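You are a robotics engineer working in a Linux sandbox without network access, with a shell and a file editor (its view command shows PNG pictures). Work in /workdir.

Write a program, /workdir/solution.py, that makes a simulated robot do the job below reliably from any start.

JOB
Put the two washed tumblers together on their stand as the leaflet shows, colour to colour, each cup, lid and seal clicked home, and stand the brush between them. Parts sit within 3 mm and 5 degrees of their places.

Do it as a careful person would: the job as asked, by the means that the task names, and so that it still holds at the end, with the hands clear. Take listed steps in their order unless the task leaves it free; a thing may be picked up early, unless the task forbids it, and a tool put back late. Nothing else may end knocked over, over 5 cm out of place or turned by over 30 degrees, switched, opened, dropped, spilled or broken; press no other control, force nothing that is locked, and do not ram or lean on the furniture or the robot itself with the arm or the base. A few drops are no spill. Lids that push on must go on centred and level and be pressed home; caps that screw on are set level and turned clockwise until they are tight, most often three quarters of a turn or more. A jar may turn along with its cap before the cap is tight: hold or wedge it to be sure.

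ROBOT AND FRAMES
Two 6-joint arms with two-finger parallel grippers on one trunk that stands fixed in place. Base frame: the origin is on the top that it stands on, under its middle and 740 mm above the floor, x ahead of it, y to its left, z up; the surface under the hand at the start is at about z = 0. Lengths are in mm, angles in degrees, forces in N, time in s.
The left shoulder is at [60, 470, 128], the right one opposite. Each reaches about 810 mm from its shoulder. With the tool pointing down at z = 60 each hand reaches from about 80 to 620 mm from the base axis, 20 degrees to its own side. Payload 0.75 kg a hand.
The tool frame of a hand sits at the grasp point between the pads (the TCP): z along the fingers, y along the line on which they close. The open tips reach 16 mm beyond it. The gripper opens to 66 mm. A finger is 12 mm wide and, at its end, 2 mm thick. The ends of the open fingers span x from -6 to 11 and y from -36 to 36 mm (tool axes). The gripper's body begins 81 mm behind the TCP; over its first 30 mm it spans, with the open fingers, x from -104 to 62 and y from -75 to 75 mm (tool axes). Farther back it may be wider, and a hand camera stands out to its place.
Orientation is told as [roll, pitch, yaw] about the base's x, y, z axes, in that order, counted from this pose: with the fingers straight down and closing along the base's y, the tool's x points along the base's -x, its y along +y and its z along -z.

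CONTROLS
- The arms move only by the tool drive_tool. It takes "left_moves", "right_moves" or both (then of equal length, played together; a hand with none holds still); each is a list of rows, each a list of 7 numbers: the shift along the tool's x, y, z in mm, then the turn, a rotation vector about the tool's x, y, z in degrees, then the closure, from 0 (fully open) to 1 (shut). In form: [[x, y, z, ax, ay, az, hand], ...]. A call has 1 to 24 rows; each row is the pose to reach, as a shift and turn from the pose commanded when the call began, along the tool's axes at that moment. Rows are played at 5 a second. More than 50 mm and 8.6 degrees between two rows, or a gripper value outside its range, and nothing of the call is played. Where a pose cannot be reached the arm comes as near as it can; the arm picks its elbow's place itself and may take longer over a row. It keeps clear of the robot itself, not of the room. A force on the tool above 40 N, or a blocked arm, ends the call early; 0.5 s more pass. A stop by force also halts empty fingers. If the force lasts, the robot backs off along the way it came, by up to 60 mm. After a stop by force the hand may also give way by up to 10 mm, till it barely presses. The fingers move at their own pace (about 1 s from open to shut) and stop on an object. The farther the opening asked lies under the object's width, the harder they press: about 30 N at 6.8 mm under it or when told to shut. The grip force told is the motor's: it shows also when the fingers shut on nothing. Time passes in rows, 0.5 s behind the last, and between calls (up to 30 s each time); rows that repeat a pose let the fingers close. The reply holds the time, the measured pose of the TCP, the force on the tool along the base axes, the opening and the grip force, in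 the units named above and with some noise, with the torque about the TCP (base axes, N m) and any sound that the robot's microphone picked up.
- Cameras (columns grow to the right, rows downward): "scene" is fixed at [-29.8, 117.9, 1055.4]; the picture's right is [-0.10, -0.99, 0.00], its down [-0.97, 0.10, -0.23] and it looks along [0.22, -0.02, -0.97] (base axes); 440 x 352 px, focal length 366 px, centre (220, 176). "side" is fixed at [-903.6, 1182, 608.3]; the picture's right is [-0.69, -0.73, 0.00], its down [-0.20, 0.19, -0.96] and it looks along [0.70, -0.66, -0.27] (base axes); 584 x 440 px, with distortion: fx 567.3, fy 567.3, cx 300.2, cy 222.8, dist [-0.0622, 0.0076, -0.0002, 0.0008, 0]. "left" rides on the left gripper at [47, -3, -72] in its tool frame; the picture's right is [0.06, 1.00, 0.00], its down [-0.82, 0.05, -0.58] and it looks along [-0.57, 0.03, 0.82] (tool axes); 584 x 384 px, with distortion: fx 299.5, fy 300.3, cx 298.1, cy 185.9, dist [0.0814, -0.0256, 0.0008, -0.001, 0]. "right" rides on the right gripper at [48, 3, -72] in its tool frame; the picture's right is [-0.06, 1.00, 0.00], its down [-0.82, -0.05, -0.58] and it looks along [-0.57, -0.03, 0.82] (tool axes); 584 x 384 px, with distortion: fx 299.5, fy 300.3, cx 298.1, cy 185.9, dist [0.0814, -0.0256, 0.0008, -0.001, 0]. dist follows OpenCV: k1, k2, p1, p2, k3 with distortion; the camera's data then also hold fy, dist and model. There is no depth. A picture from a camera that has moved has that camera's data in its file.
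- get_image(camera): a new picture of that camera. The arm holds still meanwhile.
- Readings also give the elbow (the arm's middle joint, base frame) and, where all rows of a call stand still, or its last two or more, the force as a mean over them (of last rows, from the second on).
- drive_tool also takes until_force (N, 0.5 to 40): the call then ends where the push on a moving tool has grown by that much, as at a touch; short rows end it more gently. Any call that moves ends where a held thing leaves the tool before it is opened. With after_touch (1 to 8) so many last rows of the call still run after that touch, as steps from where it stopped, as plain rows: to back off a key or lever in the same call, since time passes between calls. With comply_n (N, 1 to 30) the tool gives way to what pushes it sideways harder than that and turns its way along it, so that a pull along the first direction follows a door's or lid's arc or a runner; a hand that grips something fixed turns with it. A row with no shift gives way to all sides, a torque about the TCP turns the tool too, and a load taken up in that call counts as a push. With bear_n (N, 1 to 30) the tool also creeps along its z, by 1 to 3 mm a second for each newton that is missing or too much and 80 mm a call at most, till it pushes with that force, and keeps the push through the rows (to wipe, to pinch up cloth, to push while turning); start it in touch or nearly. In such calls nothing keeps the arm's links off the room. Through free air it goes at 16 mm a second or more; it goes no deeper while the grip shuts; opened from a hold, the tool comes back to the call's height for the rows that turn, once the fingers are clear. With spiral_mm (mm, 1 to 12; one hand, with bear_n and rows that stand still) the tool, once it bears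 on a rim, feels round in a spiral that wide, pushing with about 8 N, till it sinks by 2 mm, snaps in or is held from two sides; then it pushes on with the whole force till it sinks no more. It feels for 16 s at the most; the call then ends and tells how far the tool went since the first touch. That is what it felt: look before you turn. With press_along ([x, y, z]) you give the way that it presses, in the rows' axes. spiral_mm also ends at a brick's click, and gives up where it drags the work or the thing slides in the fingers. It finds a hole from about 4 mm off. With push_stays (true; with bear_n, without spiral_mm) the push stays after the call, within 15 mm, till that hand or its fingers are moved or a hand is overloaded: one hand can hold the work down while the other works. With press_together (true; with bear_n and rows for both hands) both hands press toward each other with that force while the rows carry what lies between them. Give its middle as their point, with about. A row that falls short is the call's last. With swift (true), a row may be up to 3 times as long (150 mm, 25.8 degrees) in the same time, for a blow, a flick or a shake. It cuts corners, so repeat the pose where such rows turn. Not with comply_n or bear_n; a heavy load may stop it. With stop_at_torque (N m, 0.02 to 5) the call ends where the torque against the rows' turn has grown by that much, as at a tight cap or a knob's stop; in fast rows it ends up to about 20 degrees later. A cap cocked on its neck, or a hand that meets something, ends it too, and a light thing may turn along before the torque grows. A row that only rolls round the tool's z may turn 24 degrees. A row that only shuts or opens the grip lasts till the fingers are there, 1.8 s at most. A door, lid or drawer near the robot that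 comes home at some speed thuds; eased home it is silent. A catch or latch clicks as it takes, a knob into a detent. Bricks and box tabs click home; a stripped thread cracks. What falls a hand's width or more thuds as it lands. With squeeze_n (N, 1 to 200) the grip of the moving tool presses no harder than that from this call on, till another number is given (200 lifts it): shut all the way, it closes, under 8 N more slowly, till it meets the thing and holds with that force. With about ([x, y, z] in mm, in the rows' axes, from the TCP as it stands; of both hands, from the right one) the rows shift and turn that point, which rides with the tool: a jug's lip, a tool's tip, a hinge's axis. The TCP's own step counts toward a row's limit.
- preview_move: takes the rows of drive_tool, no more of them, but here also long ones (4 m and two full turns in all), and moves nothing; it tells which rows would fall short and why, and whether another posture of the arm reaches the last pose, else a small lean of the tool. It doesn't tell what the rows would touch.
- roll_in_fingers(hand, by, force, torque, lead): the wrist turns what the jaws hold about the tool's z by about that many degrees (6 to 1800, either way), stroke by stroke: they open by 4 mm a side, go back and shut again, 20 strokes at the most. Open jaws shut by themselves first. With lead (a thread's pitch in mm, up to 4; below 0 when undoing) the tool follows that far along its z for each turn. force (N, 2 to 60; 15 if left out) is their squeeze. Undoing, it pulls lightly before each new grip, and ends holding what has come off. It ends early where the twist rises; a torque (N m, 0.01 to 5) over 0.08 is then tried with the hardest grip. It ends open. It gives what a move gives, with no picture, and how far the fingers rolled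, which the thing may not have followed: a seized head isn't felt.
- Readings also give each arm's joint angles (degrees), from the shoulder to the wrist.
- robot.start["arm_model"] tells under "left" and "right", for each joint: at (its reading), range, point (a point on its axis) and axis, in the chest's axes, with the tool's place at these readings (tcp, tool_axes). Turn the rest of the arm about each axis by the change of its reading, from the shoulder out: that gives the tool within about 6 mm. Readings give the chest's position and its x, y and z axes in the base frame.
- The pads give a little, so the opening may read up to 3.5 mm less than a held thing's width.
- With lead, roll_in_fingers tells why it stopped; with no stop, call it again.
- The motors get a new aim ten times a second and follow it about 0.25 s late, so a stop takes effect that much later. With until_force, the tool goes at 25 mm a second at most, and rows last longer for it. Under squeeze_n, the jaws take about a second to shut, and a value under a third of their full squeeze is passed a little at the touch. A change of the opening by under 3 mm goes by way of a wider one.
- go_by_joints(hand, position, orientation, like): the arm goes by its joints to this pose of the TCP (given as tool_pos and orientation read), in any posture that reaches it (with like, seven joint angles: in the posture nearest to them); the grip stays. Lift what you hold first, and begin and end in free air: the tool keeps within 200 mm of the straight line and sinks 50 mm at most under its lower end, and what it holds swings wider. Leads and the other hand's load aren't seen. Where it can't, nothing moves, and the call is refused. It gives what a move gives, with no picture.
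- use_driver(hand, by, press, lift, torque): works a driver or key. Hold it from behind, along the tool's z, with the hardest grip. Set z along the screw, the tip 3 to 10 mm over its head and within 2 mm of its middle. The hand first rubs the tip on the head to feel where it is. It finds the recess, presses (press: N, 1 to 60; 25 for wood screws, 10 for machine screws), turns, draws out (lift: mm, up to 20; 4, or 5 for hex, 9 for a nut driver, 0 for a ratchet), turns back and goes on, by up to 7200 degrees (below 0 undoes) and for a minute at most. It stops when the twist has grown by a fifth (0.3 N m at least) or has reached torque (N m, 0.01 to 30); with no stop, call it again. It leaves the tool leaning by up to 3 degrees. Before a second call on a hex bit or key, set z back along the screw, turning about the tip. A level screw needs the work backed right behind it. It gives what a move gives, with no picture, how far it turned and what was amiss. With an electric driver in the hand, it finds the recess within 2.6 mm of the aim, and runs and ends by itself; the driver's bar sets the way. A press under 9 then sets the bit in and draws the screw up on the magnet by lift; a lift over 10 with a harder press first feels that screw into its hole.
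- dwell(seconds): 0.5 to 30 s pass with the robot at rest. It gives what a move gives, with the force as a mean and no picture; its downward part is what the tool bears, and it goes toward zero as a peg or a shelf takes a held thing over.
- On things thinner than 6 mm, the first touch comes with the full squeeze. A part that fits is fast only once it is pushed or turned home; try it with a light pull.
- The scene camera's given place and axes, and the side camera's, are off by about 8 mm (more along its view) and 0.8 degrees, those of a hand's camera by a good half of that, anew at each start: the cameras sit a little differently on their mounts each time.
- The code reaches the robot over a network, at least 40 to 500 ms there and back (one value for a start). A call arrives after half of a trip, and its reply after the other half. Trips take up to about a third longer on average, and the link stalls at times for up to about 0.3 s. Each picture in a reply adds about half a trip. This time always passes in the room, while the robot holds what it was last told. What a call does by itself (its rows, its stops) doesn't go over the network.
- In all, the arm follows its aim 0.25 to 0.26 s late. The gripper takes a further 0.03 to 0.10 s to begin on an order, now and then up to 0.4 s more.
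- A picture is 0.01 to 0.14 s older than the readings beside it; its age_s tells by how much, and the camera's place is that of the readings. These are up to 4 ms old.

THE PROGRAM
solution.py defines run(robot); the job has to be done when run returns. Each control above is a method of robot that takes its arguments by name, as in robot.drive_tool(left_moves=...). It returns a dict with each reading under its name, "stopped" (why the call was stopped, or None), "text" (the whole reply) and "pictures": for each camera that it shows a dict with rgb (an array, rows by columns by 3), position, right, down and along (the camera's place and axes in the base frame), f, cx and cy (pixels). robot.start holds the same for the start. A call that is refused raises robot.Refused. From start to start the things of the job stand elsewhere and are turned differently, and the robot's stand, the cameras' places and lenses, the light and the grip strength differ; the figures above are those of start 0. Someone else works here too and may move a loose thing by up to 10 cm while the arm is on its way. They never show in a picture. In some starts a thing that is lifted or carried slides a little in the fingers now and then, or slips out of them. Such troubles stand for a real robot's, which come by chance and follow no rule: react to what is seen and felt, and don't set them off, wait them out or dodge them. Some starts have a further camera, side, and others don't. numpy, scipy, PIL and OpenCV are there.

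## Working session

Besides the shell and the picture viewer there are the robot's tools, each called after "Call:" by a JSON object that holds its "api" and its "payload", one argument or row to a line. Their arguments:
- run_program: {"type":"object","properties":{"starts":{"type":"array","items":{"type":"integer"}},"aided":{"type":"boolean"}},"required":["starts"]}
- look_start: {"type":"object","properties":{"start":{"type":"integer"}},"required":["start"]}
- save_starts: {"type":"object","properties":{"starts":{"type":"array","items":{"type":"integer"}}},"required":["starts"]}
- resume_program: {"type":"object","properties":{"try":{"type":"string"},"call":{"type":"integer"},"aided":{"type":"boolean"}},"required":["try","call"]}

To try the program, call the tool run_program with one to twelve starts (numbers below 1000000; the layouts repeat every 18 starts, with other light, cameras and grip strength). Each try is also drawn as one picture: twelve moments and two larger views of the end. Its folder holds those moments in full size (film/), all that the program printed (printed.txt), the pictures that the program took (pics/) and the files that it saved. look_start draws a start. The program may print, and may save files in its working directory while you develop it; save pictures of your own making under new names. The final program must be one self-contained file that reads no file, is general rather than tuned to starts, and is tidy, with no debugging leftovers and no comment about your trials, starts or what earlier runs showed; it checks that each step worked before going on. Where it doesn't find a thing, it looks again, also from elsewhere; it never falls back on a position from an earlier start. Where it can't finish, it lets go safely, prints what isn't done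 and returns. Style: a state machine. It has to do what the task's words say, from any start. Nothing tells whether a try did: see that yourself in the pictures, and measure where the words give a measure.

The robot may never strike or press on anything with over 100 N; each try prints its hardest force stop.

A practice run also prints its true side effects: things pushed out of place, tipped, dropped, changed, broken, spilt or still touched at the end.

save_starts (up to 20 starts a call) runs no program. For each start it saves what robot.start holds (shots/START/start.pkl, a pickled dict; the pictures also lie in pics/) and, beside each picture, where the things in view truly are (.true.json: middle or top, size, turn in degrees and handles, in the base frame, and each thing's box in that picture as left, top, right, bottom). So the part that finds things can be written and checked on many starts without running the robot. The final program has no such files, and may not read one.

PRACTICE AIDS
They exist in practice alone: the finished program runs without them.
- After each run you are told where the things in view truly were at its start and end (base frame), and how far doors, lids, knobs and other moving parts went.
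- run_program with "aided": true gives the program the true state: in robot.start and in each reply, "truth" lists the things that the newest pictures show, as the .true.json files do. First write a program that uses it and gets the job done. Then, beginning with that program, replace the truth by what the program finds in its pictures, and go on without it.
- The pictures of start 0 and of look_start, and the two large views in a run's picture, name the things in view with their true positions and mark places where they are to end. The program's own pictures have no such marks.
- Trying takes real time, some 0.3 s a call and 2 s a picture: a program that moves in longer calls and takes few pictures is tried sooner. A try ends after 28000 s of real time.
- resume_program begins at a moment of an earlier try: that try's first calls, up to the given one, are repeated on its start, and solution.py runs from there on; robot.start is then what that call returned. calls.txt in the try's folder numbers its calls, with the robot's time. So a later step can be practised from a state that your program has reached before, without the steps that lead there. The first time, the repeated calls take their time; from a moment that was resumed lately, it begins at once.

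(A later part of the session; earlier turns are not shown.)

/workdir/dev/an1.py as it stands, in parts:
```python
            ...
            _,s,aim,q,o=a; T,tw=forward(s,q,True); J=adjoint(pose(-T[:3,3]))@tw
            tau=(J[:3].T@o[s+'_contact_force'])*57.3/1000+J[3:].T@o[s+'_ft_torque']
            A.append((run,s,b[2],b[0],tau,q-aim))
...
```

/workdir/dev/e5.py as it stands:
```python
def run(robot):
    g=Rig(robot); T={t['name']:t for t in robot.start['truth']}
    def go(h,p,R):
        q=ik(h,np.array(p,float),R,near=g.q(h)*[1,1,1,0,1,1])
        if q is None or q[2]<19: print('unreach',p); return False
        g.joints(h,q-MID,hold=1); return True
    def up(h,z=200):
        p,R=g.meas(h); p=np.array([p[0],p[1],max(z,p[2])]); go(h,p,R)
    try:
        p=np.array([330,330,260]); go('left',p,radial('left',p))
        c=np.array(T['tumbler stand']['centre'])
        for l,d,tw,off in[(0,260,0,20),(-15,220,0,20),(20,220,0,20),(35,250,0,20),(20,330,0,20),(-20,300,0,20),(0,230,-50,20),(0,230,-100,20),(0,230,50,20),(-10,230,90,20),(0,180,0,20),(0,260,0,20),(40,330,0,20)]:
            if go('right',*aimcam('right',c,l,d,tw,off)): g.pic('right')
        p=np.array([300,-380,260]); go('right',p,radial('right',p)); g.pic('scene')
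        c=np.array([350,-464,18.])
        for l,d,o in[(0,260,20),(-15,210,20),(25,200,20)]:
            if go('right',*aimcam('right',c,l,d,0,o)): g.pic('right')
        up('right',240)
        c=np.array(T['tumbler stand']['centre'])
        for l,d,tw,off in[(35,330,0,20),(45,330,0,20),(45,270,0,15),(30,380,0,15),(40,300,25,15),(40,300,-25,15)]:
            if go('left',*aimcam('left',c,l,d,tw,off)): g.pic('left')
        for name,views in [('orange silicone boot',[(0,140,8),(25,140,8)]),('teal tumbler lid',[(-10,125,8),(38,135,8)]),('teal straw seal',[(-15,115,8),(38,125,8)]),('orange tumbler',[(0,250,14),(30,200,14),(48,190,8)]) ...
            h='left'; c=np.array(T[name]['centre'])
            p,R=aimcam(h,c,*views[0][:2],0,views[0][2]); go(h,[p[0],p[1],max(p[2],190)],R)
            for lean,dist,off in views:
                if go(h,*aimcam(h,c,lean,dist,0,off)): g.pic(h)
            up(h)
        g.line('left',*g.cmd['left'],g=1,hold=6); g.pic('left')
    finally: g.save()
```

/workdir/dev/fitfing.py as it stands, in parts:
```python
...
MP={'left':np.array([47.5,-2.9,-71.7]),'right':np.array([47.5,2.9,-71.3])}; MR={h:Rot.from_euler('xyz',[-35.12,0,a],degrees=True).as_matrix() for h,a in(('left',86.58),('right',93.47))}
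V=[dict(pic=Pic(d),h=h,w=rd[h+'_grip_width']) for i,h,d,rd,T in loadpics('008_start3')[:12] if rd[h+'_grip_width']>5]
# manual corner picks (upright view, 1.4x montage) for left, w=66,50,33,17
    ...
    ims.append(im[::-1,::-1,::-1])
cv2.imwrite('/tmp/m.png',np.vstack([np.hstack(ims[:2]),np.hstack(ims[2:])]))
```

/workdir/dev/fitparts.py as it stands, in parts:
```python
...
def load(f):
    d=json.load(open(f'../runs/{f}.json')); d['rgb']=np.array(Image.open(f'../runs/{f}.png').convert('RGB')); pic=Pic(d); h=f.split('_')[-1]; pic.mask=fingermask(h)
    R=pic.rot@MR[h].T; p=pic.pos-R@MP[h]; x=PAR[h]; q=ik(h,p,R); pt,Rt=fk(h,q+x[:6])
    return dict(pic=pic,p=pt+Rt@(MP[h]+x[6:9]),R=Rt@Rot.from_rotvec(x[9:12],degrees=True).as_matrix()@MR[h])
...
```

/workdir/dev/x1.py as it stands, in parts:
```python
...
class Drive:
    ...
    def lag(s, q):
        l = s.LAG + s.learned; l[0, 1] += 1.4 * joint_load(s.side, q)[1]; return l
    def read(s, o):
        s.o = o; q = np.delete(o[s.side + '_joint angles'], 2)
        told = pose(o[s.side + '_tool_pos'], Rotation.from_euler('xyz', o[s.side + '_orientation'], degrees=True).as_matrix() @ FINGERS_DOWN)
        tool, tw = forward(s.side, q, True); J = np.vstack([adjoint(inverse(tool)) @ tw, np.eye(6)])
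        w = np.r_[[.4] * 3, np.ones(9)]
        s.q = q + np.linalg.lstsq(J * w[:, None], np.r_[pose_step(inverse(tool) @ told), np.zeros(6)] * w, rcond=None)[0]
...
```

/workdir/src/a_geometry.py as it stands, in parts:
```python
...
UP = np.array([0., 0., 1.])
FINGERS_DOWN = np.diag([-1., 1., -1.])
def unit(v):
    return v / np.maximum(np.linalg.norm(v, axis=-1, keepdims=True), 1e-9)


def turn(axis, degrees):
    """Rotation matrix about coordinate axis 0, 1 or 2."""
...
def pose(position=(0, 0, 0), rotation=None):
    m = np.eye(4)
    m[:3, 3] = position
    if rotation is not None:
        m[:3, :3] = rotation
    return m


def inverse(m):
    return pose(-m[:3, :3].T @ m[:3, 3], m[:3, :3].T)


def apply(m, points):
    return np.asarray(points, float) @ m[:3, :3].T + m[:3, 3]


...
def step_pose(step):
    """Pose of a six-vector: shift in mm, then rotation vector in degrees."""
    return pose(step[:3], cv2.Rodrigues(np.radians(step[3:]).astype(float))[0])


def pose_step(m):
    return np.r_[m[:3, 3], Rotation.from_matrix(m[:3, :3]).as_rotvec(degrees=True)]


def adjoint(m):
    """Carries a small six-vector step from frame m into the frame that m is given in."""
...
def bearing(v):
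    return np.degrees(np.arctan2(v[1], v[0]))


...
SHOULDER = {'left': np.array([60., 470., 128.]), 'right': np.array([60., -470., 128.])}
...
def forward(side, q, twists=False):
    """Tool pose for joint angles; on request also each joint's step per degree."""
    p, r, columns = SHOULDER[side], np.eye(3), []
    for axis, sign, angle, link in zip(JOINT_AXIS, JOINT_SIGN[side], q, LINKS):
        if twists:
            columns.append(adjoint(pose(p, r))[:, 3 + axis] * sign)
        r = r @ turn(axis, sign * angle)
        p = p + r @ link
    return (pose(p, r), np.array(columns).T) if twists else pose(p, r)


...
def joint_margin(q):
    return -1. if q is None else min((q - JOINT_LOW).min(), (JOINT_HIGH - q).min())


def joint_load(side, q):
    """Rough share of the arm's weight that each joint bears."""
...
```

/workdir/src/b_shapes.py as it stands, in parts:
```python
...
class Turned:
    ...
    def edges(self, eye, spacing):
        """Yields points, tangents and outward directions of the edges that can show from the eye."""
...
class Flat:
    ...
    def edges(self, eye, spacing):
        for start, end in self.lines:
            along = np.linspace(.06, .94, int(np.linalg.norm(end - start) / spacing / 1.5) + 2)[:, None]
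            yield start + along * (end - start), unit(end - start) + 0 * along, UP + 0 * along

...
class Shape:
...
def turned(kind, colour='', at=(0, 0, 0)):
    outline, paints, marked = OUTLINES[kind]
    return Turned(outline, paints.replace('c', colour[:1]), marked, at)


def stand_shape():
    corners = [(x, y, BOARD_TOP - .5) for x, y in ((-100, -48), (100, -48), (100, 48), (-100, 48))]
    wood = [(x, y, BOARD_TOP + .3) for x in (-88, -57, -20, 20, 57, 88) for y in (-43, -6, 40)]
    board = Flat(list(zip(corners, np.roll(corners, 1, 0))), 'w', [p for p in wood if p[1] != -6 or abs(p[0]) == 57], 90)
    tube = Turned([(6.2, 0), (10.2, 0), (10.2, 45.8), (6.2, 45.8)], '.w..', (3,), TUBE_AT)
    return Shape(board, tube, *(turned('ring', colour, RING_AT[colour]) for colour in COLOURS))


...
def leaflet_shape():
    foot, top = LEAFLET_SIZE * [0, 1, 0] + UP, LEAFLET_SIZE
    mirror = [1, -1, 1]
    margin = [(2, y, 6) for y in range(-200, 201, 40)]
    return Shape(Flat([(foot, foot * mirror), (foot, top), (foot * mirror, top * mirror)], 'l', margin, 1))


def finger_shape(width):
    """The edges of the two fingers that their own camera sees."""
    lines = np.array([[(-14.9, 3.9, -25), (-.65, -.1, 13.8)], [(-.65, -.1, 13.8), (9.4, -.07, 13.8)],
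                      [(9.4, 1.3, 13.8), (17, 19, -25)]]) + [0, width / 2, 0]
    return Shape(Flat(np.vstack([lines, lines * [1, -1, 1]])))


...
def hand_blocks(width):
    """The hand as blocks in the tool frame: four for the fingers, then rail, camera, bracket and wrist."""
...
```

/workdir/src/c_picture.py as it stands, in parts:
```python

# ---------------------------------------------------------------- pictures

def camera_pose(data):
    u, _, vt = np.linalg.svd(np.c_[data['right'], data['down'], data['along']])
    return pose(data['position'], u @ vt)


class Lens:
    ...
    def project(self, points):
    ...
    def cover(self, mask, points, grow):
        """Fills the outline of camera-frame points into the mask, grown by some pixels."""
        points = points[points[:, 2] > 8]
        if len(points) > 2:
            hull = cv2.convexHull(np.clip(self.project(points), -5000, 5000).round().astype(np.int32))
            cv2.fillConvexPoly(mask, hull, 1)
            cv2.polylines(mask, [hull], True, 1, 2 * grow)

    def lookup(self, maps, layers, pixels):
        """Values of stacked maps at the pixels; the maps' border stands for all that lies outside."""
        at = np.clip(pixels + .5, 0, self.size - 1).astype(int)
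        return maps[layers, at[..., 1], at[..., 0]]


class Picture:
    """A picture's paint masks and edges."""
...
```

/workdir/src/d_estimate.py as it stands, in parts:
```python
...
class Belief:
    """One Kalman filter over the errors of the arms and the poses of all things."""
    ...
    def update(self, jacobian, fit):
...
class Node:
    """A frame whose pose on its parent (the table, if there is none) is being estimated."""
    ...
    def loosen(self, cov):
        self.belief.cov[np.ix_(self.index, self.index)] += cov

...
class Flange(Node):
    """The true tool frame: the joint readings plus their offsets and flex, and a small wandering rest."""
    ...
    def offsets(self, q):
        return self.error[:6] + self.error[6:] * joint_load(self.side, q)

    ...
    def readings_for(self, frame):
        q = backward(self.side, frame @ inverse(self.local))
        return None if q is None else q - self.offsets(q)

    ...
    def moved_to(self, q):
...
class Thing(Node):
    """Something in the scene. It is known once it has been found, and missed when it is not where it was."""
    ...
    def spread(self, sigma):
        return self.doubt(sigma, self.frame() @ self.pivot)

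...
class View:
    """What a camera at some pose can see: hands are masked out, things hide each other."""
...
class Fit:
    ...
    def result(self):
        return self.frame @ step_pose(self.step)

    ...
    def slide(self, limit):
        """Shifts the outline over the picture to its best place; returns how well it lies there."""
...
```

```bash
cd /workdir; cat > src/e_arm.py <<'E'


# -------------------------------------------------------------------- arms

class Arm:
    """One arm: its readings, the estimate of its true pose, and its motion."""
    OPEN = 66.
    # reading minus command after a joint has last moved down or up its scale, in degrees
    LAG = np.array([[.2, .5, .9, .25, .35, .2], [-.2, .1, 0., -.25, -.25, -.2]])
    GIVE = np.array([.2, .125, .15, .6, .5, 1.])        # degrees per N m

    def __init__(self, robot, side, belief):
        self.robot, self.side = robot, side
        self.closure, self.squeeze, self.held, self.heard = 0., 200., None, ''
        self.learned = np.zeros((2, 6))
        self.read(robot.start)
        self.aim, self.aim_known = self.q - self.lag(self.q).mean(0), False
        data = robot.start['pictures'][side]
        self.lens, self.mount = Lens(data), inverse(forward(side, self.q)) @ camera_pose(data)
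        self.flange = Flange(belief, side, self.q)
        self.camera = Node(belief, self.flange, self.mount, (3.5, 3.5, 4.5, .5, .5, .5))
        self.fingers = Thing(belief, 'fingers', '', finger_shape(self.OPEN))
        self.fingers.put(self.flange, self.flange.frame(), (.5, .3, 1., .3, .3, .3), self.flange.frame())

    def read(self, reply):
        def told(name):
            return reply[f'{self.side}_{name}']
        rotation = Rotation.from_euler('xyz', told('orientation'), degrees=True).as_matrix() @ FINGERS_DOWN
        self.q = np.delete(told('joint angles'), 2)
        self.q = self.sharpened(pose(told('tool_pos'), rotation))
        self.width, self.force = told('grip_width'), np.array(told('contact_force'))

    def sharpened(self, tool):
        """The joint readings, made to agree with the more finely told tool pose."""
        near, twists = forward(self.side, self.q, True)
        weight = np.r_[[.4] * 3, np.ones(3), [.2] * 6]
        rows = np.vstack([adjoint(inverse(near)) @ twists, np.eye(6)]) * weight[:, None]
        wanted = np.r_[pose_step(inverse(near) @ tool), np.zeros(6)] * weight
        return self.q + np.linalg.lstsq(rows, wanted, rcond=None)[0]

    def frame(self, q=None):
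        """Where the fingers truly are at these readings."""
        return self.flange.frame(self.q if q is None else q) @ self.fingers.local

    def solve(self, frame):
        """The readings at which the fingers truly are at the frame, or None."""
        q = self.flange.readings_for(frame @ inverse(self.fingers.local))
        return q if joint_margin(q) > 0 else None

    def camera_at(self, frame):
        return frame @ inverse(self.fingers.local) @ self.camera.local

    def blocks(self, frame, width=None):
        return [apply(frame, block) for block in hand_blocks(self.width if width is None else width)]
E
cat > src/f_scene.py <<'E'


# ------------------------------------------------------------------- scene

RODS = ('straw', 'brush')
LYING = turn(1, 90)
ROD_HEIGHT = 18.
FOUND, KEPT = .6, .45               # scores that a new and a tracked thing must reach
ON_TABLE = np.array([1, 1, .3, .1, .1, 1])


def clusters(points, radius, most):
    """Middles of the densest groups of table points."""
    middles = []
    while len(points) > 5 and len(middles) < most:
        near = np.linalg.norm(points[:, None] - points, axis=2) < radius
        group = near[near.sum(1).argmax()]
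        middles.append(points[group].mean(0))
        points = points[np.linalg.norm(points - middles[-1], axis=1) > radius]
    return middles


def streaks(points, most):
    """Both ends of the longest thin streaks among table points."""
    found = []
    while len(points) > 15 and len(found) < most:
        angles = np.radians(np.arange(0, 180, 2))
        across = points[:, :2] @ [-np.sin(angles), np.cos(angles)]
        gap = np.abs(across[::len(points) // 40 + 1, None] - across)
        near = (gap < 5) & (np.linalg.norm(points[::len(points) // 40 + 1, None] - points, axis=2) < 180)[..., None]
        merit = near.sum(1) - ((gap > 8) & (gap < 16)).sum(1)
        seed, angle = np.unravel_index(merit.argmax(), merit.shape)
        streak, points = points[near[seed, :, angle]], points[~near[seed, :, angle]]
        direction = np.linalg.svd(streak - streak.mean(0), full_matrices=False)[2][0]
        ends = np.percentile((streak - streak.mean(0)) @ direction, [1, 99])
        if np.ptp(ends) > 70:
            found.append(streak.mean(0) + ends[:, None] * direction)
    return found


class Scene:
    """Finds the things in the hands' pictures and keeps track of them."""

    def __init__(self, robot):
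        self.robot, self.belief = robot, Belief()
        self.arms = {side: Arm(robot, side, self.belief) for side in SHOULDER}
        self.stand = Thing(self.belief, 'stand', '', stand_shape())
        self.leaflet = Thing(self.belief, 'leaflet', '', leaflet_shape())
        self.parts = {(kind, colour): Thing(self.belief, kind, colour, Shape(turned(kind, colour)))
                      for kind in ('boot', 'cup', 'lid', 'seal', 'straw', 'brush')
                      for colour in (('',) if kind == 'brush' else COLOURS)}
        self.things = [self.stand, self.leaflet, *self.parts.values()]

    def present(self):
        return [thing for thing in self.things if thing.known and not thing.missed]

    def other(self, arm):
        return self.arms['left' if arm.side == 'right' else 'right']

    def view(self, arm, frame=None, other_frame=None):
        frame = arm.frame(arm.flange.q) if frame is None else frame
        other = self.other(arm)
        blocks = arm.blocks(frame)[:4] + other.blocks(other.frame() if other_frame is None else other_frame)
        return View(arm.lens, arm.camera_at(frame), blocks, self.present())

    def look(self, arm, data=None):
        """Takes a picture and updates all from it. Returns the fits of the things that it confirms."""
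        data = data or self.robot.get_image(camera=arm.side)['pictures'][arm.side]
        picture = Picture(data)
        arm.flange.moved_to(arm.sharpened(camera_pose(data) @ inverse(arm.mount)))
        self.other(arm).flange.moved_to(self.other(arm).q)
        if arm.width > arm.OPEN - .3:
            self.calibrate(arm, picture)
        eye = arm.camera.frame()[:3, 3]
        fits = {}
        for thing in sorted((t for t in self.things if t.known),
                            key=lambda t: (t is not self.stand, np.linalg.norm(t.middle() - eye))):
            fits[thing] = self.track(arm, picture, thing)
        for group in ([self.stand], [self.leaflet], self.parts.values()):
            fits.update(self.discover(arm, picture, [t for t in group if not t.known or t.missed]))
        return {thing: fit for thing, fit in fits.items() if fit}

    def fit(self, arm, picture, view, thing, frame, extra=0.):
        jacobian = adjoint(inverse(frame)) @ (thing.jacobian() - arm.camera.jacobian())
        return Fit(picture, view, thing, frame, jacobian @ self.belief.cov @ jacobian.T + extra), jacobian

    def calibrate(self, arm, picture):
        """The open fingers tell where the camera sits on the hand."""
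        view = View(arm.lens, arm.camera.frame(), [], [])
        fit, jacobian = self.fit(arm, picture, view, arm.fingers, arm.fingers.frame())
        if fit.solve().score > KEPT:
            self.belief.update(jacobian, fit)

    def track(self, arm, picture, thing):
        view = self.view(arm)
        fit, jacobian = self.fit(arm, picture, view, thing, thing.frame())
        size = fit.scale * min(thing.shape.radius, 30)
        if not fit.usable or fit.shown < .2 or size < 2.2:
            return None
        fit.solve()
        if fit.score < .7:
            shaken = thing.spread(self.freedom(thing))
            second = self.fit(arm, picture, view, thing, thing.frame(), shaken)[0].solve()
            if second.score > max(fit.score + .15, FOUND) and second.shown > .35:
                thing.loosen(shaken)
                fit = second
        if fit.score > KEPT:
            self.belief.update(jacobian, fit)
            thing.missed = False
            return fit
        if fit.shown > .5 and fit.scale > .75 and (fit.score < .3 or fit.paint < .4) and thing.parent is None:
            thing.missed = True
        return None

    @staticmethod
    def freedom(thing):
        """How far a thing may have shifted unnoticed."""
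        if thing.parent is None:
            return ON_TABLE * [8, 8, 1, 1, 1, 5]
        return (4, 1, 4, 3, 8, 3) if thing.parent.kind == 'fingers' else (2, 2, 3, 3, 3, 0)

    def discover(self, arm, picture, wanted):
        """Searches the picture for things whose place is not known."""
        if not wanted:
            return {}
        view = self.view(arm)
        explained = view.mask.copy()
        for thing, frame in view.placed:
            for piece in thing.shape.pieces:
                arm.lens.cover(explained, apply(inverse(view.camera) @ frame, piece.hull), 3)
        camera_cov = arm.camera.jacobian() @ self.belief.cov @ arm.camera.jacobian().T
        candidates = []
        for thing in wanted:
            fits = []
            for frame in self.guesses(picture, view, thing, explained):
                carry = adjoint(inverse(frame))
                free = carry @ adjoint(pose(apply(frame, thing.shape.middle))) * ON_TABLE * [15, 15, 1, 1, 1, 5]
                fit = Fit(picture, view, thing, frame, carry @ camera_cov @ carry.T + free @ free.T)
                if fit.usable and fit.shown > .3:
                    fits.append((fit.slide(50), fit))
            candidates += [fit.solve(8) for _, fit in sorted(fits, key=lambda x: -x[0])[:3]]
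        found = {}
        for fit in sorted(candidates, key=lambda f: -f.score):
            thing, frame = fit.thing, fit.result()
            enough = {'stand': .4, 'leaflet': .25, 'straw': .85, 'brush': .85}.get(thing.kind, .6)
            if fit.score > FOUND and fit.shown > enough and thing not in found and self.room_for(thing, frame):
                thing.put(None, self.levelled(thing, frame, view.camera[:3, 3]), ON_TABLE * [25, 25, 1, 1, 1, 8])
                found[thing] = self.track(arm, picture, thing)
                thing.missed = not found[thing]
        return found

    def room_for(self, thing, frame):
        middle = apply(frame, thing.shape.middle)
        return thing.kind in ('stand', 'leaflet') or all(
            np.linalg.norm((other.middle() - middle)[:2]) > 20 for other in self.present() if other is not thing)

    @staticmethod
    def levelled(thing, frame, eye):
        """The pose standing or lying flat on the table that looks most like this one from the eye."""
        lying = thing.kind in RODS
        rotation = turn(2, bearing(frame[:3, 2])) @ LYING if lying else turn(2, bearing(frame[:3, 0]))
        sight = apply(frame, thing.shape.middle) - eye
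        middle = eye + sight * ((ROD_HEIGHT if lying else thing.shape.middle[2]) - eye[2]) / sight[2]
        return pose(middle - rotation @ thing.shape.middle, rotation)

    def guesses(self, picture, view, thing, explained):
        def painted(paint, height):
            rows, columns = np.nonzero((picture.paints[PAINTS.index(paint)] > .6) & (explained == 0))
            if len(rows) < 20:
                return np.zeros((0, 3))
            rays = picture.lens.rays(np.c_[columns, rows][::len(rows) // 3000 + 1]) @ view.camera[:3, :3].T
            rays = rays[unit(rays)[:, 2] < -.3]
            points = view.camera[:3, 3] + rays * (height - view.camera[2, 3]) / rays[:, 2:]
            points = points[(np.abs(points[:, :2] - [330, 0]) < [400, 720]).all(1)]
            return points[::len(points) // 600 + 1]

        if thing.kind == 'leaflet':
            return self.leaflet_guesses(picture, view)
        if thing.kind == 'stand':
            return [pose(at - turn(2, yaw) @ RING_AT[colour] - 8 * UP, turn(2, yaw)) for colour in COLOURS
                    for at in clusters(painted(colour[0], BOARD_TOP + 8), 55, 4) for yaw in range(0, 360, 15)
                    if self.wood_beside(picture, view, at, turn(2, yaw) @ RING_AT[colour])]
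        if thing.kind == 'straw':
            return [pose(ends.mean(0) - unit(ends[1] - ends[0]) * thing.shape.height / 2,
                         turn(2, bearing(ends[1] - ends[0])) @ LYING)
                    for ends in streaks(painted(thing.colour[0], ROD_HEIGHT), 2)]
        if thing.kind == 'brush':
            return [pose((a + b) / 2 - unit(b - a) * 58, turn(2, bearing(b - a)) @ LYING)
                    for ends in streaks(painted('l', ROD_HEIGHT), 4) for a, b in (ends, ends[::-1])]
        return [pose(at * [1, 1, 0]) for at in
                clusters(painted(thing.colour[0], thing.shape.middle[2]), 1.3 * thing.shape.reach, 5)]

    @staticmethod
    def wood_beside(picture, view, ring, offset):
        points = ring - (offset * np.array([[0], [.8], [1], [1.2], [2]]) * [1, 1, 0])
        pixels = picture.lens.project(apply(inverse(view.camera), points))
        return picture.lens.lookup(picture.paints, PAINTS.index('w'), pixels).mean() > .5

    @staticmethod
    def leaflet_guesses(picture, view):
        """The leaflet faces the robot and is lighter than what lies before and beside it."""
        foot = [[(4, y, 10), (-10, y, 0)] for y in range(-200, 201, 25)]
        sides = [[np.array([.36 * z, s * (210 - d), z]) for d in (8, -12)] for s in (1, -1) for z in (20, 45, 70, 95)]
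        pairs = np.array(foot + sides, float)
        places = np.mgrid[280:680:6, -280:281:10, :1].reshape(3, -1).T
        maps = np.array([np.log(cv2.GaussianBlur(picture.light, (0, 0), 1)), view.mask == 0])
        best = []
        for yaw in range(-12, 13, 3):
            pixels = picture.lens.project(apply(inverse(view.camera), pairs @ turn(2, yaw).T + places[:, None, None]))
            light, shown = (picture.lens.lookup(maps, layer, pixels) for layer in (0, 1))
            merit = (np.clip(light[..., 0] - light[..., 1], -.4, .4) * shown.min(2)).sum(1)
            best.append((merit.max(), pose(places[merit.argmax()], turn(2, yaw))))
        return [frame for merit, frame in sorted(best, key=lambda x: -x[0])[:3] if merit > 2]
E
cat > dev/load.py <<'E'
"""exec the src files in one namespace, plus debugging helpers"""
import glob,pickle,json,sys,time,os
for _f in sorted(glob.glob('/workdir/src/*.py')): exec(compile(open(_f).read(),_f,'exec'))
np.set_printoptions(precision=2,suppress=True,linewidth=170)
TRUTH={'stand':'tumbler stand','leaflet':'leaflet','brush':'straw brush'}
for c in COLOURS:
    for k,n in dict(boot='silicone boot',cup='tumbler',lid='tumbler lid',seal='straw seal',straw='straw').items(): TRUTH[f'{c} {k}']=f'{c} {n}'
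class Fake:
    def __init__(s,start): s.start=start
def overlay(scene,arm,data,fits,scale=1,label=''):
    im=cv2.resize(data['rgb'][::-1,::-1,::-1],None,fx=scale,fy=scale,interpolation=cv2.INTER_CUBIC).copy(); view=scene.view(arm); W=arm.lens.size-1
    cs,_=cv2.findContours(view.mask[::-1,::-1].copy(),cv2.RETR_LIST,cv2.CHAIN_APPROX_SIMPLE); cv2.drawContours(im,[(c*scale).astype(np.int32) for c in cs],-1,(90,90,0),1)
    for t in scene.things:
        if not t.known: continue
        pts,_,sh=view.edges(t,t.frame())
        if not len(pts): continue
        u=(W-arm.lens.project(apply(inverse(view.camera)@t.frame(),pts))+.5)*scale-.5; f=fits.get(t); col=(255,0,255) if f else (0,0,255) if t.missed else (0,255,255)
        for p in u: cv2.circle(im,tuple(np.round(p*16).astype(int).tolist()),8,col,-1,cv2.LINE_AA,4)
        cv2.putText(im,t.kind[:3]+(f' {f.edge*100:.0f}/{f.paint*100:.0f}/{f.shown*100:.0f}' if f else ''),tuple(np.clip(u.min(0)-[0,3],[0,10],None).astype(int).tolist()),0,.38,(0,255,0),1,cv2.LINE_AA)
    cv2.putText(im,label,(4,im.shape[0]-5),0,.45,(0,255,255),1,cv2.LINE_AA)
    return im
def sheet(ims,cols,out='/tmp/m.png'):
    ims=ims+[ims[0]*0]*(-len(ims)%cols); cv2.imwrite(out,np.vstack([np.hstack(ims[i:i+cols]) for i in range(0,len(ims),cols)]))
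def errors(scene,truth):
    out={}
    for t in scene.things:
        if t.known and TRUTH[t.name] in truth:
            c=truth[TRUTH[t.name]]['centre']; m=apply(t.frame(),[96,0,133]) if t.kind=='leaflet' else t.middle()
            out[t.name+('?' if t.missed else '')]=np.round(m-c,1).tolist()
    return out
E
cat > dev/t_start.py <<'E'
exec(open('/workdir/dev/load.py').read())
ims=[]
for i in map(int,sys.argv[1:]):
    s=pickle.load(open(f'/workdir/shots/{i}/start.pkl','rb')); sc=Scene(Fake(s)); truth={t['name']:t for t in json.load(open(f'/workdir/shots/{i}/pics/000_right.true.json'))['things']}
    for side in('right','left'):
        t0=time.time(); a=sc.arms[side]; fits=sc.look(a,s['pictures'][side]); ims.append(overlay(sc,a,s['pictures'][side],fits,1,f'{i} {side}'))
        print(i,side,round(time.time()-t0,1),'mount',pose_step(inverse(a.mount)@a.camera.local))
    print('  ',errors(sc,truth))
sheet(ims,3)
E
python3 dev/t_start.py 0 1 2 3 4 5
```

```text
Traceback (most recent call last):
  File "/workdir/dev/t_start.py", line 4, in <module>
    s=pickle.load(open(f'/workdir/shots/{i}/start.pkl','rb')); sc=Scene(Fake(s)); truth={t['name']:t for t in json.load(open(f'/workdir/shots/{i}/pics/000_right.true.json'))['things']}
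                                                                  ~~~~~^^^^^^^^^
  File "/workdir/src/f_scene.py", line 46, in __init__
    self.arms = {side: Arm(robot, side, self.belief) for side in SHOULDER}
                       ~~~^^^^^^^^^^^^^^^^^^^^^^^^^^
  File "/workdir/src/e_arm.py", line 17, in __init__
    self.aim, self.aim_known = self.q - self.lag(self.q).mean(0), False
                                        ^^^^^^^^
AttributeError: 'Arm' object has no attribute 'lag'. Did you mean: 'LAG'?
```

View /tmp/m.png

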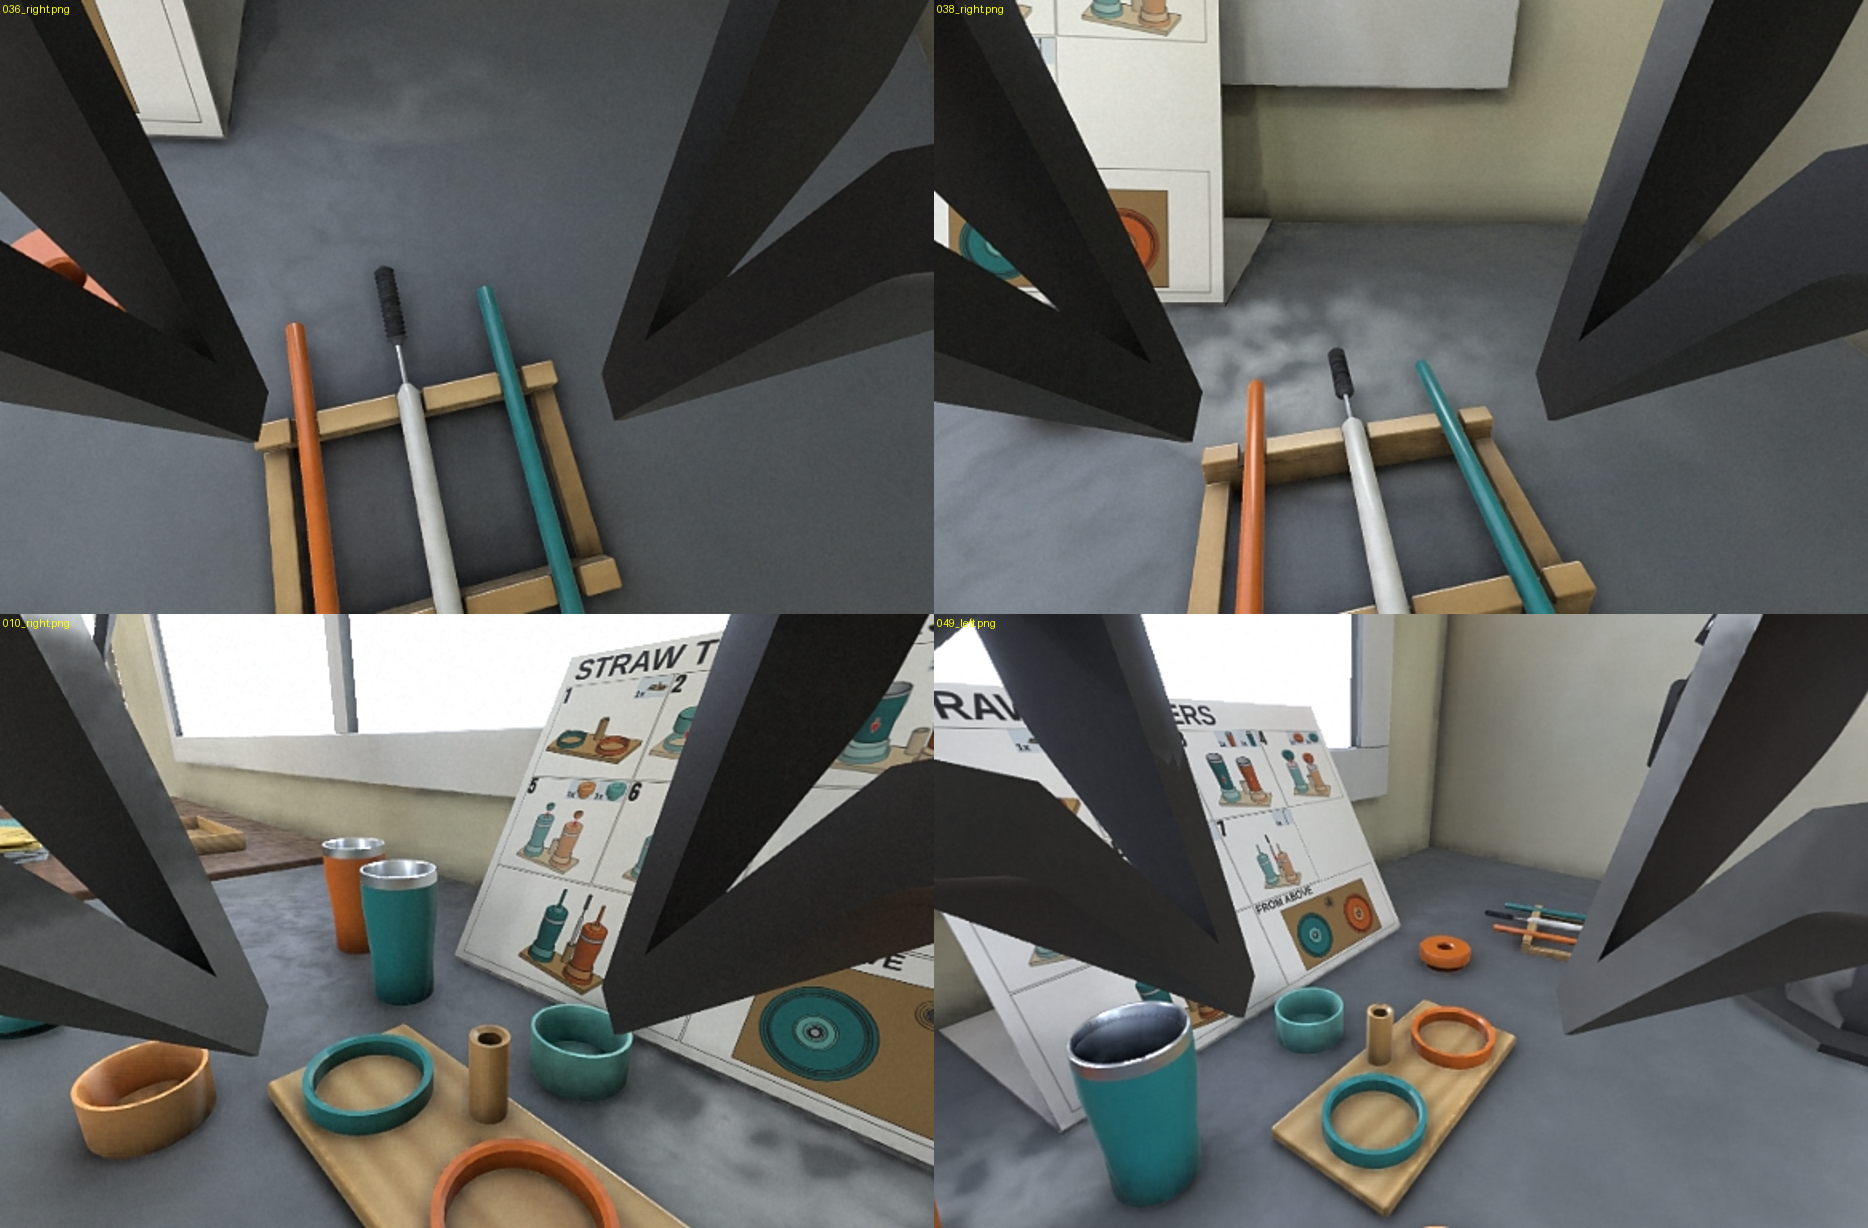

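```bash
cd /workdir; python3 - <<'E'
p='src/e_arm.py'; s=open(p).read()
s=s.replace('''class Arm:
''','''class Trouble(Exception):
    """A step did not go as planned."""


class Stopped(Trouble):
    """The robot ended a move early."""


class Arm:
''',1)
s+='''
    def lag(self, q):
        lag = self.LAG + self.learned
        lag[0, 1] += 1.4 * joint_load(self.side, q)[1]
        return lag

    def send(self, aims, **options):
        """Plays joint commands as rows."""
        for first in range(0, len(aims), 24):
            some, base = aims[first:first + 24], inverse(forward(self.side, self.aim))
            rows = [[*pose_step(base @ forward(self.side, aim)).tolist(), self.closure] for aim in some]
            reply = self.robot.drive_tool(**{self.side + '_moves': rows}, **options)
            self.read(reply)
            self.aim, self.heard = some[-1], self.heard + reply['text']
            if reply['stopped'] or 'out of reach' in reply['text']:
                self.aim, self.aim_known = self.q, False
                raise Stopped(reply['stopped'] or 'out of reach')

    def anchor(self):
        """In free air: makes the robot's commanded pose known again."""
        if not self.aim_known:
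            self.aim = self.q - self.lag(self.q).mean(0)
            tool = forward(self.side, self.aim)
            angles = Rotation.from_matrix(tool[:3, :3] @ FINGERS_DOWN).as_euler('xyz', degrees=True)
            self.read(self.robot.go_by_joints(hand=self.side, position=tool[:3, 3].tolist(), orientation=angles.tolist(),
                                              like=np.insert(self.q, 2, 0).tolist()))
            self.aim_known = True

    def rows_along(self, aims, pace, ease):
        """Spaces commands along a chain of joint commands: fast in the middle, slow at the ends."""
        steps = [pose_step(inverse(forward(self.side, a)) @ forward(self.side, b)) for a, b in zip(aims, aims[1:])]
        travelled = np.cumsum([0] + [max(np.linalg.norm(s[:3]), 5.8 * np.linalg.norm(s[3:]), 1e-3) for s in steps])
        marks = [0.]
        while marks[-1] < travelled[-1]:
            marks.append(marks[-1] + min(ease, pace, max(12., .6 * (travelled[-1] - marks[-1]))))
            ease *= 2.2
        marks = travelled[-1] * (1 - np.array(marks[-2::-1]) / marks[-1])
        return list(np.array([np.interp(marks, travelled, joint) for joint in np.transpose(aims)]).T)

    def move(self, *legs, pace=42., ease=8., learn=True):
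        """Goes along chains of joint readings, leading each joint by the lag of the way it turns."""
        start, q, aim, rows = self.q, self.q, self.aim, []
        way = np.full(6, -1)
        for leg in legs:
            aims = [aim]
            for goal in leg:
                pieces = int(np.abs(goal - q).max() / 3) + 1
                turning = np.abs(goal - q) > .04
                way = np.where(turning, goal > q, way)
                for share in np.arange(1, pieces + 1) / pieces:
                    between = q + (goal - q) * share
                    aim = np.where(turning, between - self.lag(between)[way, range(6)], aim)
                    aims.append(aim)
                q = np.where(turning, goal, q)
            rows += self.rows_along(aims, pace, ease)
        self.send(rows)
        for joint in np.flatnonzero((np.abs(self.q - start) > .1) & (way >= 0) & learn):
            self.learned[way[joint], joint] += .6 * np.clip(self.q[joint] - q[joint], -.6, .6)

    def straight(self, goal, start=None):
        """Joint readings along the straight line to the goal, or None if some are out of reach."""
        start = self.frame() if start is None else start
        step = pose_step(inverse(start) @ goal)
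        pieces = int(max(np.linalg.norm(step[:3]), 4 * np.linalg.norm(step[3:])) / 15) + 1
        chain = [self.solve(start @ step_pose(step * i / pieces)) for i in range(1, pieces + 1)]
        return None if any(q is None for q in chain) else chain

    def glide(self, goal, pace=20., ease=3., learn=True):
        chain = self.straight(goal)
        if chain is None:
            raise Trouble(f'the {self.side} hand cannot reach its goal')
        self.move(chain, pace=pace, ease=ease, learn=learn)

    def settle(self, goal, point, tolerance):
        """Glides to the goal until a point that rides on the fingers is close enough to its own."""
        for _ in range(4):
            self.glide(goal)
            if (np.abs(apply(self.frame(), point) - apply(goal, point)) < tolerance).all():
                break

    def pushing(self, point, force):
        """What to add to the joint commands so that the soft joints bear with a force at a point."""
        twists = adjoint(pose(-point)) @ forward(self.side, self.q + self.flange.offsets(self.q), True)[1]
        return self.GIVE * np.degrees(force @ twists[:3]) / 1000

    def set_fingers(self, width, squeeze=200.):
        self.closure = float(np.clip(1 - width / self.OPEN, 0, 1))
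        self.send([self.aim] * 2, squeeze_n=squeeze)
'''
s=s.replace("self.closure, self.squeeze, self.held, self.heard = 0., 200., None, ''","self.closure, self.held, self.heard = 0., None, ''")
open(p,'w').write(s)
E
python3 dev/t_start.py 0 1 2 3 4 5
```

```text
0 right 2.2 mount [ 0.44  2.02  0.57 -0.22 -0.01 -0.03]
0 left 1.4 mount [-0.76 -2.33 -6.24 -0.07 -0.12 -0.4 ]
   {'leaflet?': [-16.6, -15.8, 0.0], 'teal boot': [-9.8, 2.0, -0.1], 'teal cup': [8.8, -3.3, -0.5], 'teal seal': [6.2, -0.3, -0.5], 'orange seal': [-15.1, -0.1, -0.4], 'brush': [221.0, 263.0, -1.0]}
1 right 2.2 mount [ 1.58 -1.8   0.56  0.03 -0.37  0.23]
1 left 0.9 mount [ 0.84 -4.63 -2.32  0.05  0.04 -0.09]
   {'leaflet': [-20.4, -0.7, -0.0], 'orange seal': [16.6, -16.9, -0.5], 'brush': [262.7, 246.2, -1.0]}
2 right 1.7 mount [-1.67 -1.44  3.62 -0.03 -0.37 -0.08]
2 left 1.2 mount [ 2.33 -1.91 -3.11  0.13  0.51 -0.15]
   {'leaflet': [135.2, -37.8, -0.0], 'orange cup': [5.2, -6.9, -0.5], 'orange lid': [-14.1, 22.3, -0.0], 'teal seal': [10.3, -6.0, -0.5]}
3 right 1.8 mount [-2.61  3.43  1.77 -0.14 -0.29 -0.16]
3 left 0.8 mount [ 2.8   0.73 -7.58 -0.5   0.13  0.15]
   {'stand': [-5.0, -3.5, 3.4], 'leaflet': [-5.8, -20.4, 0.1], 'teal boot': [-5.5, -7.5, -0.1], 'teal cup': [2.0, -6.3, -0.4], 'orange cup': [8.0, -7.1, -0.4], 'teal seal': [13.3, -0.7, -0.5], 'orange seal': [-12.9, -0.1, -0.5], 'brush': [189.1, 509.4, -1.0]}
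4 right 1.5 mount [-0.34  2.23  1.    0.03 -0.13  0.11]
4 left 0.8 mount [-0.61 -0.76  0.41 -0.23 -0.15 -0.14]
   {'stand': [-1.0, -8.2, 3.7], 'leaflet': [1.7, -5.1, -0.0], 'teal cup': [5.3, 0.4, -0.6], 'orange lid': [7.2, -5.7, -0.0], 'brush': [154.0, 237.4, -1.0]}
5 right 1.6 mount [-0.17  0.26 -0.54  0.06  0.03  0.02]
5 left 0.8 mount [-3.13  2.62 -0.86 -0.05  0.02 -0.05]
   {'stand': [12.5, 1.5, 3.6], 'leaflet': [8.5, -131.3, -0.0], 'teal cup': [3.9, -3.5, -0.5], 'orange cup': [-6.1, 6.1, -0.4], 'teal lid': [-0.8, -0.3, -0.2], 'teal seal': [-2.8, -4.6, -0.5]}
```

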